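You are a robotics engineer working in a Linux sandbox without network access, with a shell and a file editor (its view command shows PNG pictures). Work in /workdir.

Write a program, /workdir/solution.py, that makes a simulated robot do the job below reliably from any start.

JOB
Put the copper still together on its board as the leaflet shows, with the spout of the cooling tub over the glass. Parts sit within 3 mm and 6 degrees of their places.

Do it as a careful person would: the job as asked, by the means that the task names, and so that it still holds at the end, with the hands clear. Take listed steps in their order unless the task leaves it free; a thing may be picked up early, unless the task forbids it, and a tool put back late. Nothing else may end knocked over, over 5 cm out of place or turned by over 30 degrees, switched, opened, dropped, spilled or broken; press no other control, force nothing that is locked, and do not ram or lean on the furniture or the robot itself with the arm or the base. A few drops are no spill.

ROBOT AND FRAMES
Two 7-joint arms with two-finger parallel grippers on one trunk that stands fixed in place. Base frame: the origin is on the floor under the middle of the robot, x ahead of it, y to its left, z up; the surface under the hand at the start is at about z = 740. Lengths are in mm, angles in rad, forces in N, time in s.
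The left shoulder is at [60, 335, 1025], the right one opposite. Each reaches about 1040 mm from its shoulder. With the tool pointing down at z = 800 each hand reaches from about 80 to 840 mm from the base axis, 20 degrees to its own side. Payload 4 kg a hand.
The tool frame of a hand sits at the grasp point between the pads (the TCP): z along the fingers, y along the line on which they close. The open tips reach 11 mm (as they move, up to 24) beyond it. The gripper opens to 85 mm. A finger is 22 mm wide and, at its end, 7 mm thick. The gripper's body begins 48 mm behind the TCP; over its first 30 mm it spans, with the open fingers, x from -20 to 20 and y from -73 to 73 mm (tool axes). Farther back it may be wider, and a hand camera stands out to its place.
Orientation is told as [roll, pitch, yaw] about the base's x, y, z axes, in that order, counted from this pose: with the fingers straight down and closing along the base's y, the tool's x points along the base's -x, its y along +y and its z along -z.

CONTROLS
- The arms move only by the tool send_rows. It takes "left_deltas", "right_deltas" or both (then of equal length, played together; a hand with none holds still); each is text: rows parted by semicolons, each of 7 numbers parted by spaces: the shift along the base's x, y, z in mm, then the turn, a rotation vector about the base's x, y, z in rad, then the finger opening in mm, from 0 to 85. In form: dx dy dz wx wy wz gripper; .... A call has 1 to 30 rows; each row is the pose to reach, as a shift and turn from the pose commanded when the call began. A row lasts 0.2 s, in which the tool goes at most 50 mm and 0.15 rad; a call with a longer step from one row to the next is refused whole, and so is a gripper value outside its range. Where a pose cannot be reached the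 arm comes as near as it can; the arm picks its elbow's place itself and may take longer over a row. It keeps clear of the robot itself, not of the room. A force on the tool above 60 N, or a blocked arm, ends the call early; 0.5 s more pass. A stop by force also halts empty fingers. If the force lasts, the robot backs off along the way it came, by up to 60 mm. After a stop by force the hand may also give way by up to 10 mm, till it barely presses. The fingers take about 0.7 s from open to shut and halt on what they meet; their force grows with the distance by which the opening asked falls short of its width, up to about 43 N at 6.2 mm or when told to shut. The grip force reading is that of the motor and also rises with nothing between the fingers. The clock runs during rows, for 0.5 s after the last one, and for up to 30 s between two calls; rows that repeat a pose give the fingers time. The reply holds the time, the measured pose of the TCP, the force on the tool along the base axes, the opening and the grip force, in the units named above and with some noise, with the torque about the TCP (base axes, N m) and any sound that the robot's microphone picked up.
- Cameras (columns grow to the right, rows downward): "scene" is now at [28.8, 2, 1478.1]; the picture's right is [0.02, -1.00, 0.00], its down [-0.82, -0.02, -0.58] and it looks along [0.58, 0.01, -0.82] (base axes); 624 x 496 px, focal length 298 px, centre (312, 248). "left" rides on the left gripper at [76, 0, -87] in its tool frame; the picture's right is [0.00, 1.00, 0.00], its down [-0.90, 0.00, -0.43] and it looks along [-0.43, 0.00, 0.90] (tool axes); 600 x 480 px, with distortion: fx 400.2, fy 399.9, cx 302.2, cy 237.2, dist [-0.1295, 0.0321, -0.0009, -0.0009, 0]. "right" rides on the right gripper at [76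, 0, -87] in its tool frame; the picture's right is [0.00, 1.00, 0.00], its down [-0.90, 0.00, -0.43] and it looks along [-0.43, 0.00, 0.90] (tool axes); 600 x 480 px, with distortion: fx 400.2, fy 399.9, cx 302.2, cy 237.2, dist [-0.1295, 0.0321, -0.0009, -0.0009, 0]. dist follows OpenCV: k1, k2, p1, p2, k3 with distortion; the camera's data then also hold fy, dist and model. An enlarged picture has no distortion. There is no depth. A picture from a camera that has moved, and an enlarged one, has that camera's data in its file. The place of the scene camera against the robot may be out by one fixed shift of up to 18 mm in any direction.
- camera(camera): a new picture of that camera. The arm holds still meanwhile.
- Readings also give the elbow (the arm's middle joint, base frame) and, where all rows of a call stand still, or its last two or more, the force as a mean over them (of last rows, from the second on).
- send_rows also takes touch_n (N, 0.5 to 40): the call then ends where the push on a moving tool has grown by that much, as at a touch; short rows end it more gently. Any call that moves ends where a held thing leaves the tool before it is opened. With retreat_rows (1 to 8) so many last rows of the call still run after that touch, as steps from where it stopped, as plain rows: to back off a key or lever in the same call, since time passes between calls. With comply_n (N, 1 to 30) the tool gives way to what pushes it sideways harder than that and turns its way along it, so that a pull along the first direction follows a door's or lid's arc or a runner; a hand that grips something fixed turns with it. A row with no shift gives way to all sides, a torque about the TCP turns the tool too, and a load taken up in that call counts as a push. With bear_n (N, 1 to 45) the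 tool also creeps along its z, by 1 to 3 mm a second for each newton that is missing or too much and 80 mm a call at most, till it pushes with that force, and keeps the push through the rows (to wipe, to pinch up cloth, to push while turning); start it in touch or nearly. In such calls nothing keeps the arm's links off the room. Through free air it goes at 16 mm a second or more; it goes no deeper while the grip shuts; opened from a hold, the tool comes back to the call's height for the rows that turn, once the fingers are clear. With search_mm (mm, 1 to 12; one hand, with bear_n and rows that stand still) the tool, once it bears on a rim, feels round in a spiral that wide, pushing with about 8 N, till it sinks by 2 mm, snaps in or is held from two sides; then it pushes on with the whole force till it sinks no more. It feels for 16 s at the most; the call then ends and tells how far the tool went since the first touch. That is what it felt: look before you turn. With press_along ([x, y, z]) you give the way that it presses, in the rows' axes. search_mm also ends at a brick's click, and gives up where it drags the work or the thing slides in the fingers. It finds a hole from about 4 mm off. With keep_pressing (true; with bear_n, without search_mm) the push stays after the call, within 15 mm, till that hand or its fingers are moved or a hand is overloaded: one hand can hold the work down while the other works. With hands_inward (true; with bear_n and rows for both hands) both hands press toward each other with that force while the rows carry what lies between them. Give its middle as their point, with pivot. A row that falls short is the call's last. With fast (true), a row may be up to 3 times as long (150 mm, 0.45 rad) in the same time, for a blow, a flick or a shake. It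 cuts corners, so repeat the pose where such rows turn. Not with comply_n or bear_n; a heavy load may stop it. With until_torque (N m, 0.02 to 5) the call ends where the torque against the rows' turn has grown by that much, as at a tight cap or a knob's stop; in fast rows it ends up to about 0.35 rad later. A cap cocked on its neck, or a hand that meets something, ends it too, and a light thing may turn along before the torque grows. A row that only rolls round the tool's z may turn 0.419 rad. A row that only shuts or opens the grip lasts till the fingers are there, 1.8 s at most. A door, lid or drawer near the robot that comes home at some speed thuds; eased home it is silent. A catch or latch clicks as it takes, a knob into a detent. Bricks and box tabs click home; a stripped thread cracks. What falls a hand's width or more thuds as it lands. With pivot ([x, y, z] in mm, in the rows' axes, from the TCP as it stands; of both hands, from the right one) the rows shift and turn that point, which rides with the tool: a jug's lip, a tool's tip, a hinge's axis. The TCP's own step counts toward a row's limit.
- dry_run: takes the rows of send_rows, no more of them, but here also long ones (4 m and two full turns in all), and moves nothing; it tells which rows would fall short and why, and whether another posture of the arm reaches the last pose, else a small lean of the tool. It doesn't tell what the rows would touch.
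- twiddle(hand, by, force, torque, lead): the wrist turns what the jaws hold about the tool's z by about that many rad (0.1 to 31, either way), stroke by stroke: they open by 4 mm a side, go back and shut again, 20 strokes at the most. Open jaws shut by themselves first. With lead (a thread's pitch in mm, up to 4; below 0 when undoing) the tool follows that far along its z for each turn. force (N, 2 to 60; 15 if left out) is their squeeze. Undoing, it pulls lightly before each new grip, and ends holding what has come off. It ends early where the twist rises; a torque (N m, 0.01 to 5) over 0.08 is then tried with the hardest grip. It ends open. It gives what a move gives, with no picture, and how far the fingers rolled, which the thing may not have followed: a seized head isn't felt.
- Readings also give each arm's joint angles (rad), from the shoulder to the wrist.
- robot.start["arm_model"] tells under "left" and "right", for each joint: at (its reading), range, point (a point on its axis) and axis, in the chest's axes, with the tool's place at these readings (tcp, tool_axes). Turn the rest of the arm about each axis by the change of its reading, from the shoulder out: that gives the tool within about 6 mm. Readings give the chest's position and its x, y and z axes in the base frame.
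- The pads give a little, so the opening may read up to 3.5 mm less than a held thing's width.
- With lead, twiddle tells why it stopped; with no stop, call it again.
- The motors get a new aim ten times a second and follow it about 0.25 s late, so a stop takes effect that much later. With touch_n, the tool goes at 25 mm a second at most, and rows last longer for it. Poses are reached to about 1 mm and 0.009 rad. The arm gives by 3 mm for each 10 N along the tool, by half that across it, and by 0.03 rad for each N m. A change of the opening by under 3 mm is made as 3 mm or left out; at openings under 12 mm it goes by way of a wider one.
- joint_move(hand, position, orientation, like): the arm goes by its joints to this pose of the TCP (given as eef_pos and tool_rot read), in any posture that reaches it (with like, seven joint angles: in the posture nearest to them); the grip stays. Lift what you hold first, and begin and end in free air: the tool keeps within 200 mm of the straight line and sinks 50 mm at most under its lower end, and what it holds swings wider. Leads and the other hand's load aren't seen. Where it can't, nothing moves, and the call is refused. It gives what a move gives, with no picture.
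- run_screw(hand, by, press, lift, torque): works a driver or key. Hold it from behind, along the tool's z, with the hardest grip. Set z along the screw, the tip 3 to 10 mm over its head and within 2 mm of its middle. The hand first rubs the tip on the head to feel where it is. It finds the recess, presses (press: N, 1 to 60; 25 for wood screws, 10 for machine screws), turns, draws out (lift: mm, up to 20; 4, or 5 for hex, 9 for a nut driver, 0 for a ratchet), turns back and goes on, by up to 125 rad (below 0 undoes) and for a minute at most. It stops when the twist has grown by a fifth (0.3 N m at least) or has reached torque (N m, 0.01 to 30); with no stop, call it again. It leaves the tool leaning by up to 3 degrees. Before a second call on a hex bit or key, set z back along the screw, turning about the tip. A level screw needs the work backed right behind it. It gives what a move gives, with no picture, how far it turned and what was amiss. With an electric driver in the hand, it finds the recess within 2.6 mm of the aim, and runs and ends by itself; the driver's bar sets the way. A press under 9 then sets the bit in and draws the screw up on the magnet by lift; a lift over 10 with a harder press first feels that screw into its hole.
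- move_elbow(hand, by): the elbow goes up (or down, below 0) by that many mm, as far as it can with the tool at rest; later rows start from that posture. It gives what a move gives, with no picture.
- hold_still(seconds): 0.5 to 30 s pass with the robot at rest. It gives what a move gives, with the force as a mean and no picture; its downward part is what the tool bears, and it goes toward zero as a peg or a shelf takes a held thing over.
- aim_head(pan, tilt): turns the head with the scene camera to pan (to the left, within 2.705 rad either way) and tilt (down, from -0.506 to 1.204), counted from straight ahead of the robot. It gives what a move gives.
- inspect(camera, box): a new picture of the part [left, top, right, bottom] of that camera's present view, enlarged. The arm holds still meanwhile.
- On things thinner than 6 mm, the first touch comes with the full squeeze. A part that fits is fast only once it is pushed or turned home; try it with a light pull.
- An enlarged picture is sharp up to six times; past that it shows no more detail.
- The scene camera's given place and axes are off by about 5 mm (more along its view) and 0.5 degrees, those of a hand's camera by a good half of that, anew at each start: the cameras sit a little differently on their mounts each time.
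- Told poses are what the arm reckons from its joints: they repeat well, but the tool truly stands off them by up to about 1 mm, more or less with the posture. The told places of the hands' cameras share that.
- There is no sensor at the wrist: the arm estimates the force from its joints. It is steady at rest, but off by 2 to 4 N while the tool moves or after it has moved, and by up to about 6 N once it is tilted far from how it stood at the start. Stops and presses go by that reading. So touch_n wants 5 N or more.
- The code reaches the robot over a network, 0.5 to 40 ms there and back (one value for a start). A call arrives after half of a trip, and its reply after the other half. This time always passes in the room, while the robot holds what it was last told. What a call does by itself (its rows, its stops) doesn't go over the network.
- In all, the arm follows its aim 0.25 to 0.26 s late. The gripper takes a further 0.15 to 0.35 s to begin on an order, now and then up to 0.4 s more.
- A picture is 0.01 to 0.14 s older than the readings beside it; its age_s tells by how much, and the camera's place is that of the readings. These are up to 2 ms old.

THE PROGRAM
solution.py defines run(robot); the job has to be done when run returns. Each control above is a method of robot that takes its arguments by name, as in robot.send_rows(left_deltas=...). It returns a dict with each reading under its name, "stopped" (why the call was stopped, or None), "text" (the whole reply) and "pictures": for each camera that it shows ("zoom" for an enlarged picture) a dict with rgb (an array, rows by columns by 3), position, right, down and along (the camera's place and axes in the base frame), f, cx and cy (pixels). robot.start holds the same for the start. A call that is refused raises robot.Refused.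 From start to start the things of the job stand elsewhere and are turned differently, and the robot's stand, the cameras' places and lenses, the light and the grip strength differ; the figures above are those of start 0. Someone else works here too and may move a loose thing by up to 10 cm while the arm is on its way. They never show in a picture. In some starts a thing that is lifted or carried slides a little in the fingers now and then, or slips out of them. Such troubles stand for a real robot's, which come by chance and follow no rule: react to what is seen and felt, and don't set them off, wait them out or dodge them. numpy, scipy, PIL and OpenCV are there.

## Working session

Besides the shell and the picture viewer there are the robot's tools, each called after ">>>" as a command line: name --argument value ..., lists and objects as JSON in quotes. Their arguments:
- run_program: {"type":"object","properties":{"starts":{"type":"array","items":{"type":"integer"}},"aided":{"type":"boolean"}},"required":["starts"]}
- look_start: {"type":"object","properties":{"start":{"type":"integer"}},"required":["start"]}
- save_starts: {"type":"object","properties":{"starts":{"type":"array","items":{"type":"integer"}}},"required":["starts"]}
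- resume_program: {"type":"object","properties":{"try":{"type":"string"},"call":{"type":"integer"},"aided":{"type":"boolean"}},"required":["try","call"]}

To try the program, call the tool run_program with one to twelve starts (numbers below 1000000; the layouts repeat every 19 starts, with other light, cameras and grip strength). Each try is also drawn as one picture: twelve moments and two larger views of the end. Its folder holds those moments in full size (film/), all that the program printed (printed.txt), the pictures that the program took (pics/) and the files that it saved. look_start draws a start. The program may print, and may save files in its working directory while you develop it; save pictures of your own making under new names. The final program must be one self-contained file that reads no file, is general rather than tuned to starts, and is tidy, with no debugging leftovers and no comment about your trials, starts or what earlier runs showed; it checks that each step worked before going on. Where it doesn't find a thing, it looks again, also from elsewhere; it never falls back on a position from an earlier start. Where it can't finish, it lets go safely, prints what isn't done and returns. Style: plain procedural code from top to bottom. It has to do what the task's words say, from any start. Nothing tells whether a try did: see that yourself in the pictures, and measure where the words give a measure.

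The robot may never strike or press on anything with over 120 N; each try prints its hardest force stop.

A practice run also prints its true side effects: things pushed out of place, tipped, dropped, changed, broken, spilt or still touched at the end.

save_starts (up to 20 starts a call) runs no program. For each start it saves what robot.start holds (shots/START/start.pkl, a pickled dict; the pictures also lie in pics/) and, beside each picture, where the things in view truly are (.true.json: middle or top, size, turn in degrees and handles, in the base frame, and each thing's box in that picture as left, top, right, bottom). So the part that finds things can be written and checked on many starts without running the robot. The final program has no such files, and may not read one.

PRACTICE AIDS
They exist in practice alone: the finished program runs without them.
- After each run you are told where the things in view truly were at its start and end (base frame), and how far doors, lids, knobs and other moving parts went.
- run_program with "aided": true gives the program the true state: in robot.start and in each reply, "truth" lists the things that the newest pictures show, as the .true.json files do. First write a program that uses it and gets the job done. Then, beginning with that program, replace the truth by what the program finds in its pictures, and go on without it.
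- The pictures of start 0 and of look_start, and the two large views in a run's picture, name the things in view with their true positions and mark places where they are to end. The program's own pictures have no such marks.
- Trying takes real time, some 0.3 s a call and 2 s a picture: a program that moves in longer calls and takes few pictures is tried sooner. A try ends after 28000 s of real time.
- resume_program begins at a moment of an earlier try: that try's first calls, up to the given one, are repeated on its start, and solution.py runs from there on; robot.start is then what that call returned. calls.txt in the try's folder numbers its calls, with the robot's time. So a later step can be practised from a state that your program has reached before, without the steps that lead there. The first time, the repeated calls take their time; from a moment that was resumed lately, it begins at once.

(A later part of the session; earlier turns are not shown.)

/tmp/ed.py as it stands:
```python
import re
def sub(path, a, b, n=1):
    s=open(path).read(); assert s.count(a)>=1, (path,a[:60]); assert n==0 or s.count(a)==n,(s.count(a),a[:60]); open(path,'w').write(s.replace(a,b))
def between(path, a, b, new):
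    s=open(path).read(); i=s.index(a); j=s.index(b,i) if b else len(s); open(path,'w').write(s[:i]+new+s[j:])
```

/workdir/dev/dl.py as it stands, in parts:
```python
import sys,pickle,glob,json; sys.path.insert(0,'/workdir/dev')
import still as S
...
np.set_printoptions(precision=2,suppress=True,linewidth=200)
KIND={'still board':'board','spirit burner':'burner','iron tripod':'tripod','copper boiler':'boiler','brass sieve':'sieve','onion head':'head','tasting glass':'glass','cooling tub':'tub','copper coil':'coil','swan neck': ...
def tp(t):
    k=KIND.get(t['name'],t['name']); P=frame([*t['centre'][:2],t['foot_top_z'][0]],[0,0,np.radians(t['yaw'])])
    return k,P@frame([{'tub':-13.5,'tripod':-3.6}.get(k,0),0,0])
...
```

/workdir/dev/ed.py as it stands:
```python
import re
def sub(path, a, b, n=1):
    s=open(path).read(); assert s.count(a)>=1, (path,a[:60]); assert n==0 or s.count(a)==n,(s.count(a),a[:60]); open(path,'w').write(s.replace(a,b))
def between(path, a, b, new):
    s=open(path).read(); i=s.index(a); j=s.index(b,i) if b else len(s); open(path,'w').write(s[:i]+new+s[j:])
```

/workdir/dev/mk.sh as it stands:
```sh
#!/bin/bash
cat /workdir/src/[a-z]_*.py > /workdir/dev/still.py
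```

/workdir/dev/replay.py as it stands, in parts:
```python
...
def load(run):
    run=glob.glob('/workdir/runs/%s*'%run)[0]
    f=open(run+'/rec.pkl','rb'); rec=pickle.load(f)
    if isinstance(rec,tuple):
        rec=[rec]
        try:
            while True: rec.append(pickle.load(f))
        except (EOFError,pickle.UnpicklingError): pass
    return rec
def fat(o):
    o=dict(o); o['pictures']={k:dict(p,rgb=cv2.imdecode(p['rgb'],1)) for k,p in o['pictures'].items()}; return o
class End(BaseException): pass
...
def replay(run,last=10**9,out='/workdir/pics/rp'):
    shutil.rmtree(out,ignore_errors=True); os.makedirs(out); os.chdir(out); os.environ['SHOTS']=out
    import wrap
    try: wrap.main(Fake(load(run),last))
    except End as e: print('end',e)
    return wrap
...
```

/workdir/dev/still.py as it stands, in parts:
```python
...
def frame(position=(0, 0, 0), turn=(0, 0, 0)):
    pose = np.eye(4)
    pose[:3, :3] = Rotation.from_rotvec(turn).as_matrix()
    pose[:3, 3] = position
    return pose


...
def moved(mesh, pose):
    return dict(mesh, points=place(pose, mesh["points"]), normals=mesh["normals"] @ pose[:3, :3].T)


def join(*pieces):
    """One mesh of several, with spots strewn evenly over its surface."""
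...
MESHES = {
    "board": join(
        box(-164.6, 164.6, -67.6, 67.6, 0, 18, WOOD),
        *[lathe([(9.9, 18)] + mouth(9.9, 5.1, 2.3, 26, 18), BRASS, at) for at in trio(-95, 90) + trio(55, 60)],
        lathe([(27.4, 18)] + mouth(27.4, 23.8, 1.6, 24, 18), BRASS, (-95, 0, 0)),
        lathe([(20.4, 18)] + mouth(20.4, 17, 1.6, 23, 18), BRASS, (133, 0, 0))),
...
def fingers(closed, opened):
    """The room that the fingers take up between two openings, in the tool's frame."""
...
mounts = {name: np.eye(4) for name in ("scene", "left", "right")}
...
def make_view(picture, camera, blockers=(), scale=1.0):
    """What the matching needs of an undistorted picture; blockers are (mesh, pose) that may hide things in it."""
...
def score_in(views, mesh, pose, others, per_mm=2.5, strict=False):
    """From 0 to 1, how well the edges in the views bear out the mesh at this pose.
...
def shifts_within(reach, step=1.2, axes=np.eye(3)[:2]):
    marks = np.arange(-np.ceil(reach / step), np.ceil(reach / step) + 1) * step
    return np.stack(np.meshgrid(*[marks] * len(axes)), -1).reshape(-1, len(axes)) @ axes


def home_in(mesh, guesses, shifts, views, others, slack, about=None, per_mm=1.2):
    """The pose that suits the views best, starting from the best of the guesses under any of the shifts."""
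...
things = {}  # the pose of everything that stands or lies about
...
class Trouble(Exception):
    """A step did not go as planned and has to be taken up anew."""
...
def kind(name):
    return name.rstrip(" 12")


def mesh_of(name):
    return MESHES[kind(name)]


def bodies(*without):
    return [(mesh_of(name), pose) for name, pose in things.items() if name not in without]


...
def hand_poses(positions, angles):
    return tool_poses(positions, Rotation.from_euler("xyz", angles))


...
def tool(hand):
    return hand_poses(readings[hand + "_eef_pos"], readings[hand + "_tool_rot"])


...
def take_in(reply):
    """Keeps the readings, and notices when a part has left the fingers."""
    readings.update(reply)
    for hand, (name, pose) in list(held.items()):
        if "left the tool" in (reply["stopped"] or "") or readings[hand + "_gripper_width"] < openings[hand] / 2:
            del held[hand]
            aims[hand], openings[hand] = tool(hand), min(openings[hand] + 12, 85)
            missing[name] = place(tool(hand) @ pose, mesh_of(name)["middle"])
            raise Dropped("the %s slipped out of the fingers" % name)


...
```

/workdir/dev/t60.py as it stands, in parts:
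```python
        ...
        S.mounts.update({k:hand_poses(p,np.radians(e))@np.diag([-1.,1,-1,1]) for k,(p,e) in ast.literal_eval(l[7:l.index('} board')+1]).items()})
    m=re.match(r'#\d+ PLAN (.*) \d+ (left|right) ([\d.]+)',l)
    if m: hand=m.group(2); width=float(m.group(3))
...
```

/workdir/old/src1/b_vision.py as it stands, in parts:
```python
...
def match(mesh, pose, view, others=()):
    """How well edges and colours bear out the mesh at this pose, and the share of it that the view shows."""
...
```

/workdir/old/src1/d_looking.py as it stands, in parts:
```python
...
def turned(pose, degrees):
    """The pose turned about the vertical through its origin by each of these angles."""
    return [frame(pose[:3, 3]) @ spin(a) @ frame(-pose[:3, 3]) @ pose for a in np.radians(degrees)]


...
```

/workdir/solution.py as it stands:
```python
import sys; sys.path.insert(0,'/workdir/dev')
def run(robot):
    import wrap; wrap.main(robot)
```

```bash
cd /workdir && export OMP_NUM_THREADS=1 && grep -h " still " runs/0[23]*/log.txt | awk '{print $3}' | sort -n | awk '{a[NR]=$1} END{print NR, a[1],a[2],a[3],a[5],a[10],a[20],a[int(NR/10)],a[int(NR/2)]}'; python - <<'EOF'
import glob,re,ast,numpy as np
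for f in sorted(glob.glob('/workdir/runs/0[23]*/log.txt')):
    name=None
    for l in open(f):
        m=re.match(r'#\d+ inhand (.*) [\d.]+ change',l)
        if m: name=m.group(1)
        m=re.match(r'#(\d+) still ([\d.]+) change (\(.*?\]\)) (.*)',l)
        if m:
            p,e=ast.literal_eval(m.group(3))
            if np.linalg.norm(p)>2.6: print(f[14:27],m.group(1),name,m.group(2),p,e[2],m.group(4))
EOF
timeout 550 python dev/replay.py 036_start118 439 | tail -1; ls pics/rp | tail -3
```

```text
917 The The The The The The 0.48 0.60
020_start54/l 269 head 0.61 [-1.8, -2.3, 0.0] -0.5 ([-1.0, 0.1, 0.0], -0.0)
020_start54/l 486 thermometer 0.49 [2.4, 1.9, -0.0] -0.0 ([0.3, -2.4, 0.0], -0.0)
021_start64/l 122 tripod 1 0.68 [-1.7, -2.3, 0.0] -0.4 ([1.5, -1.4, 0.0], 0.0)
021_start64/l 159 tripod 2 0.66 [1.9, 1.8, -0.0] -0.0 ([-0.2, 0.5, 0.0], 0.0)
022_start66/l 154 tripod 2 0.54 [-1.6, -2.7, 0.0] -0.0 ([-2.3, 0.8, -0.0], 0.0)
022_start66/l 191 boiler 0.64 [1.3, 3.0, -0.0] -0.4 ([0.7, -0.5, -0.0], -0.0)
022_start67/l 415 glass 0.60 [1.8, 2.2, -0.0] -0.6 ([2.5, -1.9, 0.0], -0.0)
022_start68/l 1066 neck 0.37 [3.9, 2.5, -0.0] -0.4 ([4.1, -4.6, 0.0], -0.0)
022_start70/l 631 neck 0.63 [3.9, -0.5, 0.0] -0.1 ([-0.5, -4.3, 0.0], -0.0)
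022_start71/l 210 boiler 0.55 [-1.7, 2.3, -0.0] 0.5 ([-2.3, -0.1, 0.0], 1.0)
022_start71/l 294 sieve 0.56 [2.3, -1.9, 0.0] -0.2 ([-0.5, 2.3, 0.0], 1.0)
024_start77/l 205 tripod 1 0.49 [3.2, -1.3, 0.0] -0.8 ([1.5, 2.8, -0.0], -0.0)
024_start77/l 244 tripod 2 0.65 [-2.7, 2.0, -0.0] -0.1 ([0.5, 0.1, -0.0], -0.0)
027_start70/l 194 tripod 2 0.61 [-3.2, 0.8, -0.0] -0.4 ([0.1, 1.8, 0.0], -0.0)
027_start70/l 232 boiler 0.50 [3.5, -0.5, 0.0] 0.2 ([-0.3, -1.7, 0.0], -0.0)
027_start70/l 270 sieve 0.61 [-2.7, 0.2, -0.0] -0.2 ([-0.2, 1.0, 0.0], -0.0)
030_start102/ 133 burner 0.67 [3.0, -2.5, -0.0] 0.5 ([-0.2, 1.1, 0.0], 0.0)
030_start105/ 293 glass 0.63 [-4.1, 0.8, -0.0] -0.1 ([2.7, 1.6, 0.0], -0.0)
030_start96/l 342 glass 0.71 [-3.1, -0.2, -0.0] 0.1 ([-0.9, -0.2, 0.0], -0.0)
031_start107/ 327 head 0.49 [3.1, 0.4, -0.0] 0.0 ([-0.6, -1.1, -0.0], 0.0)
031_start109/ 496 thermometer 0.49 [2.7, 0.1, -0.0] -0.2 ([0.7, 2.3, -0.0], 0.0)
031_start112/ 330 glass 0.54 [3.5, 2.5, 0.0] -0.5 ([1.3, -1.4, -0.0], -1.0)
032_start12/l 492 glass 0.57 [2.6, 0.2, -0.0] -0.2 ([0.0, -1.8, -0.0], 0.0)
032_start96/l 544 glass 0.69 [-3.2, 0.9, -0.0] 0.0 ([-1.3, -1.0, 0.0], -0.0)
034_start8/lo 370 glass 0.46 [-2.6, -1.5, 0.0] 0.2 ([-0.4, 1.5, -0.0], -0.0)
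036_start115/ 345 glass 0.70 [-2.7, -1.0, -0.0] 0.0 ([-0.1, -1.3, 0.0], -0.0)
036_start118/ 438 neck 0.37 [6.5, -0.8, -0.0] 0.1 ([0.0, -5.7, -0.0], 0.0)
036_start118/ 512 neck 0.56 [-3.9, 1.0, 0.0] 0.3 ([0.6, 0.5, -0.0], 0.0)
036_start122/ 192 boiler 0.53 [2.5, 1.0, -0.0] -0.2 ([-0.1, -1.2, -0.0], -1.0)
036_start122/ 300 glass 0.67 [-3.5, -2.0, 0.0] 0.5 ([-2.0, 1.9, -0.0], -0.0)
end at 440: send_rows
0436_inhand_neck.png
0438_still.png
log.txt
```

View /workdir/pics/rp/0438_still.png

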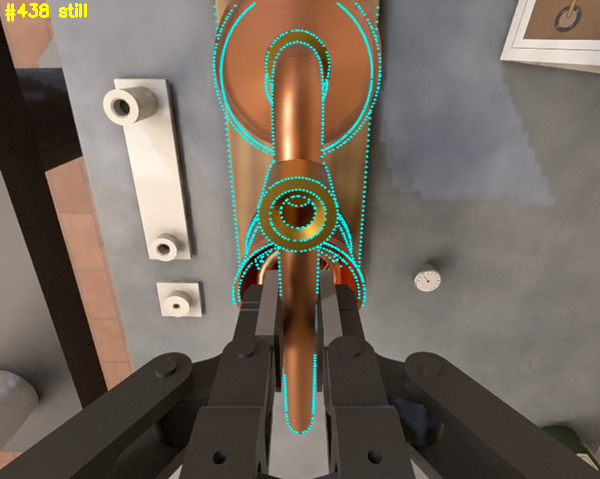

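```bash
cd /workdir && export OMP_NUM_THREADS=1 && cat > dev/t61.py <<'EOF'
# dataset: the pictures in which the still is tracked, with the state of that moment
import sys,glob,os,re,ast; sys.path.insert(0,'/workdir/dev')
import replay
from dl import *
def P_(t): 
    p,e=t; M=frame(p); M[:3,:3]=Rotation.from_euler('xyz',e,degrees=True).as_matrix(); return M
D=[]
for run in sorted(glob.glob('/workdir/runs/0[23]*')):
    b=os.path.basename(run)
    if b<'022' or b[:3] in('031','033','034','035') or not os.path.exists(run+'/rec.pkl'): continue
    rec=replay.load(b); L=open(run+'/log.txt').read().split('\n'); M=None; parts={}; last=None
    for l in L:
        if l.startswith('mounts'):
            M={k:P_(v) for k,v in ast.literal_eval(l[7:l.index('} board')+1]).items()}; B=P_(ast.literal_eval(l[l.index('} board')+8:])); B0=B
        m=re.match(r'#\d+ PLAN (.*) \d+ (left|right)',l)
        if m: name,hand=m.groups(); parts.pop(name,None)
        m=re.match(r'#\d+ examine (.*) True \d views \[.*?\] (\(\[.*?\]\)).* off \(',l)
        if m: parts[m.group(1)]=inv(B)@P_(ast.literal_eval(m.group(2)))
        m=re.match(r'#(\d+) still ([\d.]+) change (\(.*?\]\)) (.*)',l)
        if not m: continue
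        k=int(m.group(1)); o=rec[k][2]; q=next(x[2] for x in rec[k::-1] if hand+'_eef_pos' in x[2]); T=o.get('truth') or []
        tl=hand_poses(q[hand+'_eef_pos'],q[hand+'_tool_rot']); c=[tp(t)[1] for t in T if KIND.get(t['name'])==kind(name) and t['tilt']<4]; tb=[tp(t)[1] for t in T if t['name']=='still board']
        if c and tb:
            D.append(dict(run=b,call=k,name=name,hand=hand,pic=o['pictures']['zoom'],mounts=M,tool=tl,width=q[hand+'_gripper_width'],board=B,datum=B0,parts=dict(parts),
              held=min(c,key=lambda P:norm(P[:3,3]-tl[:3,3])),true=tb[0],score=float(m.group(2)),change=ast.literal_eval(m.group(3))))
        B=B@P_(ast.literal_eval(m.group(3)))
pickle.dump(D,open('/workdir/dev/stills.pkl','wb')); print(len(D),sum(d['name']=='neck' for d in D))
EOF
python dev/t61.py; cat > dev/t62.py <<'EOF'
import sys; sys.path.insert(0,'/workdir/dev')
from dl import *
D=pickle.load(open('/workdir/dev/stills.pkl','rb'))
def prep(d):
    S.mounts.update(d['mounts']); w=round(d['width']); pic=dict(d['pic'],rgb=cv2.imdecode(d['pic']['rgb'],1))
    v=make_view(pic,d['hand'],[(fingers(max(w-1,0),w+2),d['tool'])])
    return v,join(MESHES['board'],*[moved(mesh_of(n),P) for n,P in d['parts'].items()]),[(mesh_of(d['name']),d['held'])]
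if __name__=='__main__':
  for d in D:
    if d['name']!=sys.argv[1]: continue
    v,whole,oth=prep(d); out=[]
    for start,reach in((d['board'],5),(d['board'],0),(d['datum'],0)):
        P=home_in(whole,[start],shifts_within(reach),[v],oth,(2,2,0,0,0,0.01)); e=(inv(d['true'])@P)[:2,3]
        out.append('%5.1f %4.1f %.2f'%(*e,score_in([v],whole,P,oth)))
    e=(inv(d['true'])@d['board'])[:2,3]; e0=(inv(d['true'])@d['datum'])[:2,3]
    print(d['run'][:3],d['run'][9:].rjust(3),str(d['call']).rjust(4),'was %4.1f %4.1f datum %4.1f %4.1f'%(*e,*e0),*out,sep='|')
EOF
python dev/t62.py neck
```

```text
556 53
022| 66| 573|was -0.7 -0.9 datum  0.3  0.4|  1.0 -0.7 0.63|  1.0 -0.8 0.60|  1.1 -0.8 0.63
022| 68|1066|was  0.6  1.5 datum  0.6  0.4|  4.6  3.9 0.35|  0.2  1.2 0.58|  0.2  1.3 0.58
022| 69| 558|was -0.5  1.0 datum -0.3  0.3| -1.6  0.6 0.68| -1.6  0.6 0.68| -1.6  0.6 0.68
022| 70| 631|was  0.3 -0.3 datum -0.1 -0.3|  4.3 -0.2 0.63|  4.3 -0.3 0.63|  4.3 -0.4 0.62
022| 71| 626|was  2.2 -0.1 datum  0.6  1.1|  3.4  0.8 0.30|  3.0  0.2 0.27|  2.2  0.1 0.25
024| 72| 428|was -0.4  0.2 datum -0.5  0.1| -0.6  0.1 0.60| -0.6  0.1 0.60| -0.6  0.1 0.60
024| 77| 796|was  0.3  0.1 datum  0.3 -0.9| -0.5 -0.9 0.32| -0.8 -0.9 0.31| -0.9 -1.6 0.28
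024| 77| 840|was -0.7  1.9 datum  0.3 -0.9|  0.4  1.3 0.52|  0.3  1.2 0.49|  0.7  0.5 0.51
025| 78| 415|was -0.3 -1.1 datum -0.3 -0.4| -1.1 -0.7 0.46| -1.1 -0.6 0.49| -1.2 -0.7 0.48
025| 79| 424|was -0.9 -0.8 datum -0.2 -0.8| -0.7 -1.2 0.57| -0.7 -1.2 0.57| -1.0 -1.2 0.56
025| 80| 469|was -0.6  1.1 datum -0.9  0.5| -0.3  0.8 0.52| -0.1  0.8 0.53| -1.0  0.8 0.53
025| 82| 436|was -0.8 -0.8 datum -0.2 -0.5| -0.9 -0.4 0.63| -0.9 -0.4 0.63| -0.9 -0.4 0.63
025| 83| 421|was -1.1 -0.2 datum -0.4  0.2| -1.9  0.7 0.53| -1.8  0.7 0.55| -1.8  0.7 0.53
026| 81| 426|was -0.4 -0.5 datum -0.3 -0.2| -0.6 -1.1 0.54| -0.6 -1.1 0.54| -0.6 -1.1 0.55
026| 84| 545|was  2.8  0.4 datum  1.3  0.3|  2.9  0.3 0.55|  3.0  0.2 0.55|  3.0  0.4 0.55
026| 85| 487|was  0.3 -1.1 datum  0.3 -0.9|  0.2 -1.1 0.52|  0.2 -1.1 0.52|  0.2 -1.1 0.52
026| 86| 422|was  0.7 -0.0 datum  0.4  1.0|  0.9  0.4 0.54|  0.9  0.4 0.54|  0.8  0.3 0.54
026| 87| 500|was  0.1 -0.0 datum  0.6  0.2|  0.3 -0.0 0.52|  0.3 -0.0 0.52|  0.3 -0.0 0.52
026| 88| 427|was -0.1 -0.1 datum -0.4 -0.8| -1.7 -0.4 0.59| -1.7 -0.4 0.59| -1.5 -0.4 0.64
027| 70| 465|was -0.1  0.1 datum -0.2 -0.4| -1.0 -0.7 0.50| -1.0 -0.6 0.50| -0.6 -0.9 0.50
027| 81| 426|was -0.3 -0.5 datum -0.4 -0.2|  0.6 -1.1 0.56|  0.6 -1.1 0.56|  0.5 -1.1 0.55
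027| 86| 418|was  0.4  0.4 datum  0.4  1.0| -0.1  0.2 0.56| -0.1  0.2 0.56| -0.1  0.2 0.56
030|101| 437|was -1.1 -0.7 datum -0.2 -0.6| -0.8 -0.1 0.52| -0.8 -0.1 0.52| -0.8 -0.1 0.52
030|102| 473|was -0.4 -0.6 datum -2.9  2.1| -1.8 -0.7 0.52| -1.8 -0.7 0.53| -1.6 -0.7 0.48
030|103| 445|was -0.5  0.5 datum  0.1  0.3|  0.0  0.6 0.55|  0.0  0.6 0.55| -0.0  0.6 0.55
030|104| 471|was -0.1 -0.4 datum -0.2 -0.5| -0.2 -0.2 0.50| -0.3 -0.2 0.51| -0.3 -0.1 0.51
030|105| 416|was -0.5  2.5 datum  0.0  1.4|  1.2  2.7 0.52|  1.2  2.7 0.52|  1.2  2.7 0.52
030|106| 495|was -0.4  0.6 datum -0.0 -0.1| -1.0  0.1 0.58| -1.0  0.1 0.58| -0.9  0.1 0.58
030| 88| 423|was -0.3  0.2 datum -0.4 -0.9| -1.5 -0.4 0.62| -1.5 -0.4 0.61| -1.5 -0.4 0.62
030| 96| 465|was  1.0  2.0 datum  0.7  1.1|  1.3  1.7 0.59|  1.3  1.7 0.59|  1.3  1.7 0.59
032|107| 728|was -0.3 -1.1 datum -0.4 -0.7| -0.7 -1.3 0.61| -0.7 -1.3 0.60| -0.7 -1.3 0.60
032|107| 760|was -0.4 -1.6 datum -0.4 -0.7| -0.5 -1.1 0.57| -0.5 -1.1 0.57| -0.5 -1.1 0.56
032| 12| 722|was  0.6 -0.1 datum -0.1 -0.1|  0.7 -0.1 0.56|  1.0 -0.1 0.56|  1.0 -0.1 0.57
032| 12| 754|was  1.1 -0.4 datum -0.1 -0.1|  0.3 -0.4 0.56|  0.2 -0.4 0.56|  0.3 -0.4 0.56
032|  3| 718|was  0.8 -1.8 datum  0.1 -0.8|  0.8 -1.6 0.53|  0.8 -1.6 0.53|  0.8 -1.6 0.53
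032|  3| 751|was  0.9 -1.7 datum  0.1 -0.8|  1.1 -1.7 0.55|  1.1 -1.7 0.55|  1.1 -1.6 0.55
032| 96| 780|was  0.2  1.2 datum  0.7  0.1|  0.9  1.5 0.61|  0.9  1.5 0.61|  1.0  1.4 0.60
032| 96| 813|was  0.9  1.6 datum  0.7  0.1|  2.0  1.5 0.49|  2.0  1.5 0.49|  1.9  1.0 0.47
036|113| 425|was -1.1  1.5 datum -0.7  0.5| -1.7  1.0 0.55| -1.7  1.0 0.55| -1.6  1.0 0.56
036|114| 442|was  0.0 -0.2 datum  0.0 -0.6| -0.3 -0.8 0.56| -0.2 -0.8 0.56| -0.2 -0.8 0.56
036|115| 472|was -0.1  1.0 datum -0.2  0.7|  0.2  1.2 0.59|  0.2  1.2 0.59|  0.2  1.2 0.59
036|116| 466|was -0.2 -1.4 datum  0.3 -1.1| -0.3 -1.1 0.54| -0.3 -1.1 0.54| -0.2 -1.1 0.52
036|117| 430|was  1.5 -0.7 datum  0.6 -0.4|  1.0 -1.1 0.53|  1.0 -1.1 0.53|  1.2 -1.0 0.58
036|118| 438|was -0.8  0.7 datum -0.7  0.2|  3.7  0.1 0.38| -0.8  0.6 0.55| -0.9  0.4 0.58
036|118| 447|was  5.7 -0.1 datum -0.7  0.2| -0.8  0.5 0.53|  4.7  0.4 0.38| -0.7  0.6 0.56
036|118| 480|was  4.6 -0.2 datum -0.7  0.2|  4.9  0.3 0.38|  4.9  0.3 0.38| -0.4  0.8 0.56
036|118| 512|was  3.4 -0.4 datum -0.7  0.2|  3.0  0.1 0.41|  3.0  0.1 0.41| -1.3  0.7 0.55
036|119| 470|was  0.9 -1.0 datum  0.5 -0.2|  1.2 -0.9 0.49|  1.2 -0.9 0.49|  1.1 -1.0 0.49
036|120| 423|was -1.5 -2.2 datum -0.5 -1.3| -1.4 -1.9 0.57| -1.4 -1.9 0.57| -1.4 -1.9 0.57
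036|121| 428|was  1.7 -0.1 datum  0.4  0.3|  1.1  0.1 0.59|  1.1  0.1 0.59|  1.1  0.2 0.59
036|122| 434|was -0.6 -1.4 datum -0.2 -0.8| -0.0 -1.4 0.55| -0.0 -1.4 0.55| -0.0 -1.4 0.55
036|123| 441|was -0.1  0.2 datum  0.1  0.3| -0.0  0.6 0.56| -0.0  0.6 0.56| -0.0  0.6 0.56
036|124| 428|was  0.5 -0.1 datum  0.2  0.1|  0.6  0.2 0.57|  0.6  0.2 0.57|  0.6  0.2 0.57
```

```bash
cd /workdir && export OMP_NUM_THREADS=1 && python - <<'EOF'
import sys; sys.path.insert(0,'/workdir/dev')
from ed import sub,between
between('src/d_looking.py','    others = [*others, *bodies("board", *built)]','    raise Trouble("the board is not where','''    others, slack = [*others, *bodies("board", *built)], (2, 2, 0, 0, 0, 0.01)
    for reaches, guesses in (((0, 5), [board]), ([105], turned(board, range(-20, 21, 2)))):
        poses = [home_in(whole, guesses, shifts_within(reach), [view], others, slack) for reach in reaches]
        scores = [score_in([view], whole, pose, others) for pose in poses]
        if max(scores) > 0.27:
            change = poses[np.argmax(scores)] @ inv(board)
            things.update({name: change @ things[name] for name in ["board"] + built})
            return change
''')
EOF
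dev/mk.sh; python dev/lint.py; python - <<'EOF'
import glob,re,ast,numpy as np
n={}
for f in sorted(glob.glob('/workdir/runs/0[23]*/log.txt')):
    if f[14:17]<'024' or f[14:17] in('033',): continue
    for l in open(f):
        m=re.match(r'#(\d+) (track|examine|inhand) (.*?) (left |right |True |0\.)(.*) \((\[[^\]]*\]), (-?[\d.]+)\)( off.*)?$',l.strip())
        if m and 'False' not in l and 'rest' not in l and 'scene' not in l:
            e=np.array(ast.literal_eval(m.group(6))); n[m.group(2)]=n.get(m.group(2),0)+1
            if np.linalg.norm(e[:2])>3.3 and np.linalg.norm(e)<60: print(f[14:27],m.group(1),m.group(2),m.group(3),e,re.findall(r'0\.\d\d',l)[:1])
print(n)
EOF
```

```text
unused top ['run']
1779 lines; longest 120
024_start72/l 43 track board [-1.7  3.  -0. ] ['0.67']
024_start72/l 47 track board [ 3.8  1.1 -0. ] ['0.60']
024_start72/l 51 track board [ 2.3 -3.  -0. ] ['0.68']
024_start72/l 55 track board [-2.3 -2.6 -0. ] ['0.65']
024_start77/l 41 track board [-5.1 -0.2 -0. ] ['0.47']
024_start77/l 45 track board [ 3.2  2.8 -0. ] ['0.36']
024_start77/l 49 track board [ 6.4 -2.3 -0. ] ['0.35']
024_start77/l 53 track board [-2.1 -4.8 -0. ] ['0.42']
024_start77/l 107 track tripod 1 [-2.7 -2.3  0. ] ['0.36']
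024_start77/l 187 track tripod 1 [ 1.6  3.4 -0. ] ['0.43']
024_start77/l 191 track tripod 1 [ 1.9  4.7 -0. ] ['0.38']
024_start77/l 198 inhand tripod 1 [2.2 3.9 2.6] ['0.53']
024_start77/l 216 examine tripod 1 [ 2.   2.8 -0. ] ['0.65']
024_start77/l 340 track head [-2.7  1.9  0. ] ['0.36']
024_start77/l 386 track glass [-1.9  2.9  0. ] ['0.36']
024_start77/l 478 inhand tub [-2.   6.9  7.5] ['0.58']
024_start77/l 577 inhand coil [ 9.4 -2.8  5. ] ['0.16']
024_start77/l 794 inhand neck [-4.7 -1.3  2.9] ['0.49']
024_start77/l 866 track thermometer [-2.3  2.5  0. ] ['0.56']
024_start77/l 899 track thermometer [-3.   2.5  0.8] ['0.62']
024_start77/l 906 inhand thermometer [-3.9  2.6  1.7] ['0.53']
024_start77/l 910 inhand thermometer [-3.3  3.   2.7] ['0.51']
026_start84/l 532 track neck [ 0.9 -3.6  0. ] ['0.58']
026_start84/l 711 inhand thermometer [-0.2 -3.3 -1.1] ['0.57']
027_start86/l 520 examine thermometer [-0.3 -3.3  0.8] ['0.59']
030_start105/ 280 track glass [ 2.7  2.2 -0. ] ['0.49']
030_start105/ 364 track coil [ 2.8  1.9 -0. ] ['0.67']
030_start105/ 368 track coil [ 3.   1.9 -0. ] ['0.65']
030_start105/ 375 inhand coil [3.2 1.3 0.6] ['0.66']
034_start1/lo 696 inhand neck [-0.4  3.8  1.5] ['0.62']
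036_start114/ 157 track tripod 2 [-2.2 -2.5  0. ] ['0.45']
{'track': 1329, 'examine': 1237, 'inhand': 1334}
```

```bash
cd /workdir && cp dev/still.py old/still8.py && cp dev/still.py solution.py && python -m py_compile solution.py && grep -n -E "open\(|import |pickle|truth|print\(" solution.py; cat dev/judge.py
```

```text
6:from functools import lru_cache
8:import cv2
9:import numpy as np
10:from numpy.linalg import inv, norm
11:from scipy.optimize import least_squares
12:from scipy.spatial import KDTree
13:from scipy.spatial.transform import Rotation, Slerp
1740:            print("Trying again:", trouble)
1760:            print("Trying again:", trouble)
1761:    print("The hands could not be taken away.")
1773:            print("Trying again:", trouble)
1779:    print("Not in place: " + ", ".join(undone) if undone else "The still is put together.")
"""Judges the rounded 'truly, at the end' lines (stdin: 'N: text' per line)."""
import sys,re,numpy as np
SEAT={'spirit burner':(-95,776,None),'copper boiler':(-95,847,None),'brass sieve':(-95,892,None),'onion head':(-95,917,None),'tasting glass':(133,780,None),
'cooling tub':(55,845,13.5),'copper coil':(55,868,0),'swan neck':(-20,957,0),'dial thermometer':(-69,1009,0),'iron tripod':(None,785,3.6)}
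for line in sys.stdin:
    if not line.strip(): continue
    tag,text=line.split(':',1)
    it=[(n.strip(),np.array([float(x) for x in p.split(',')]),float(t)) for n,p,t in re.findall(r'([a-z ]+) middle \[([^\]]*)\], turned (-?[\d.]+)',text)]
    b=[i for i in it if i[0]=='still board'][0]; a=np.radians(b[2]); ex=np.array([np.cos(a),np.sin(a)]); out=[]; worst=0
    for n,p,t in it:
        if n not in SEAT: continue
        x,z,off=SEAT[n]; c=p[:2]-(off or 0)*np.array([np.cos(np.radians(t)),np.sin(np.radians(t))])
        if x is None:
            x=-95 if (c-b[1][:2])@ex<0 else 55; d=(t-b[2]-(90 if x<0 else 60)+60)%120-60
        else: d=(t-b[2]+180)%360-180 if off is not None else 0
        e=np.hypot(np.linalg.norm(c-b[1][:2]-x*ex),p[2]-z); worst=max(worst,e)
        out.append('%s %.1f/%.0f'%(n.split()[-1][:4],e,d))
    print(tag,'worst %.1f'%worst,'|',' '.join(out))
```

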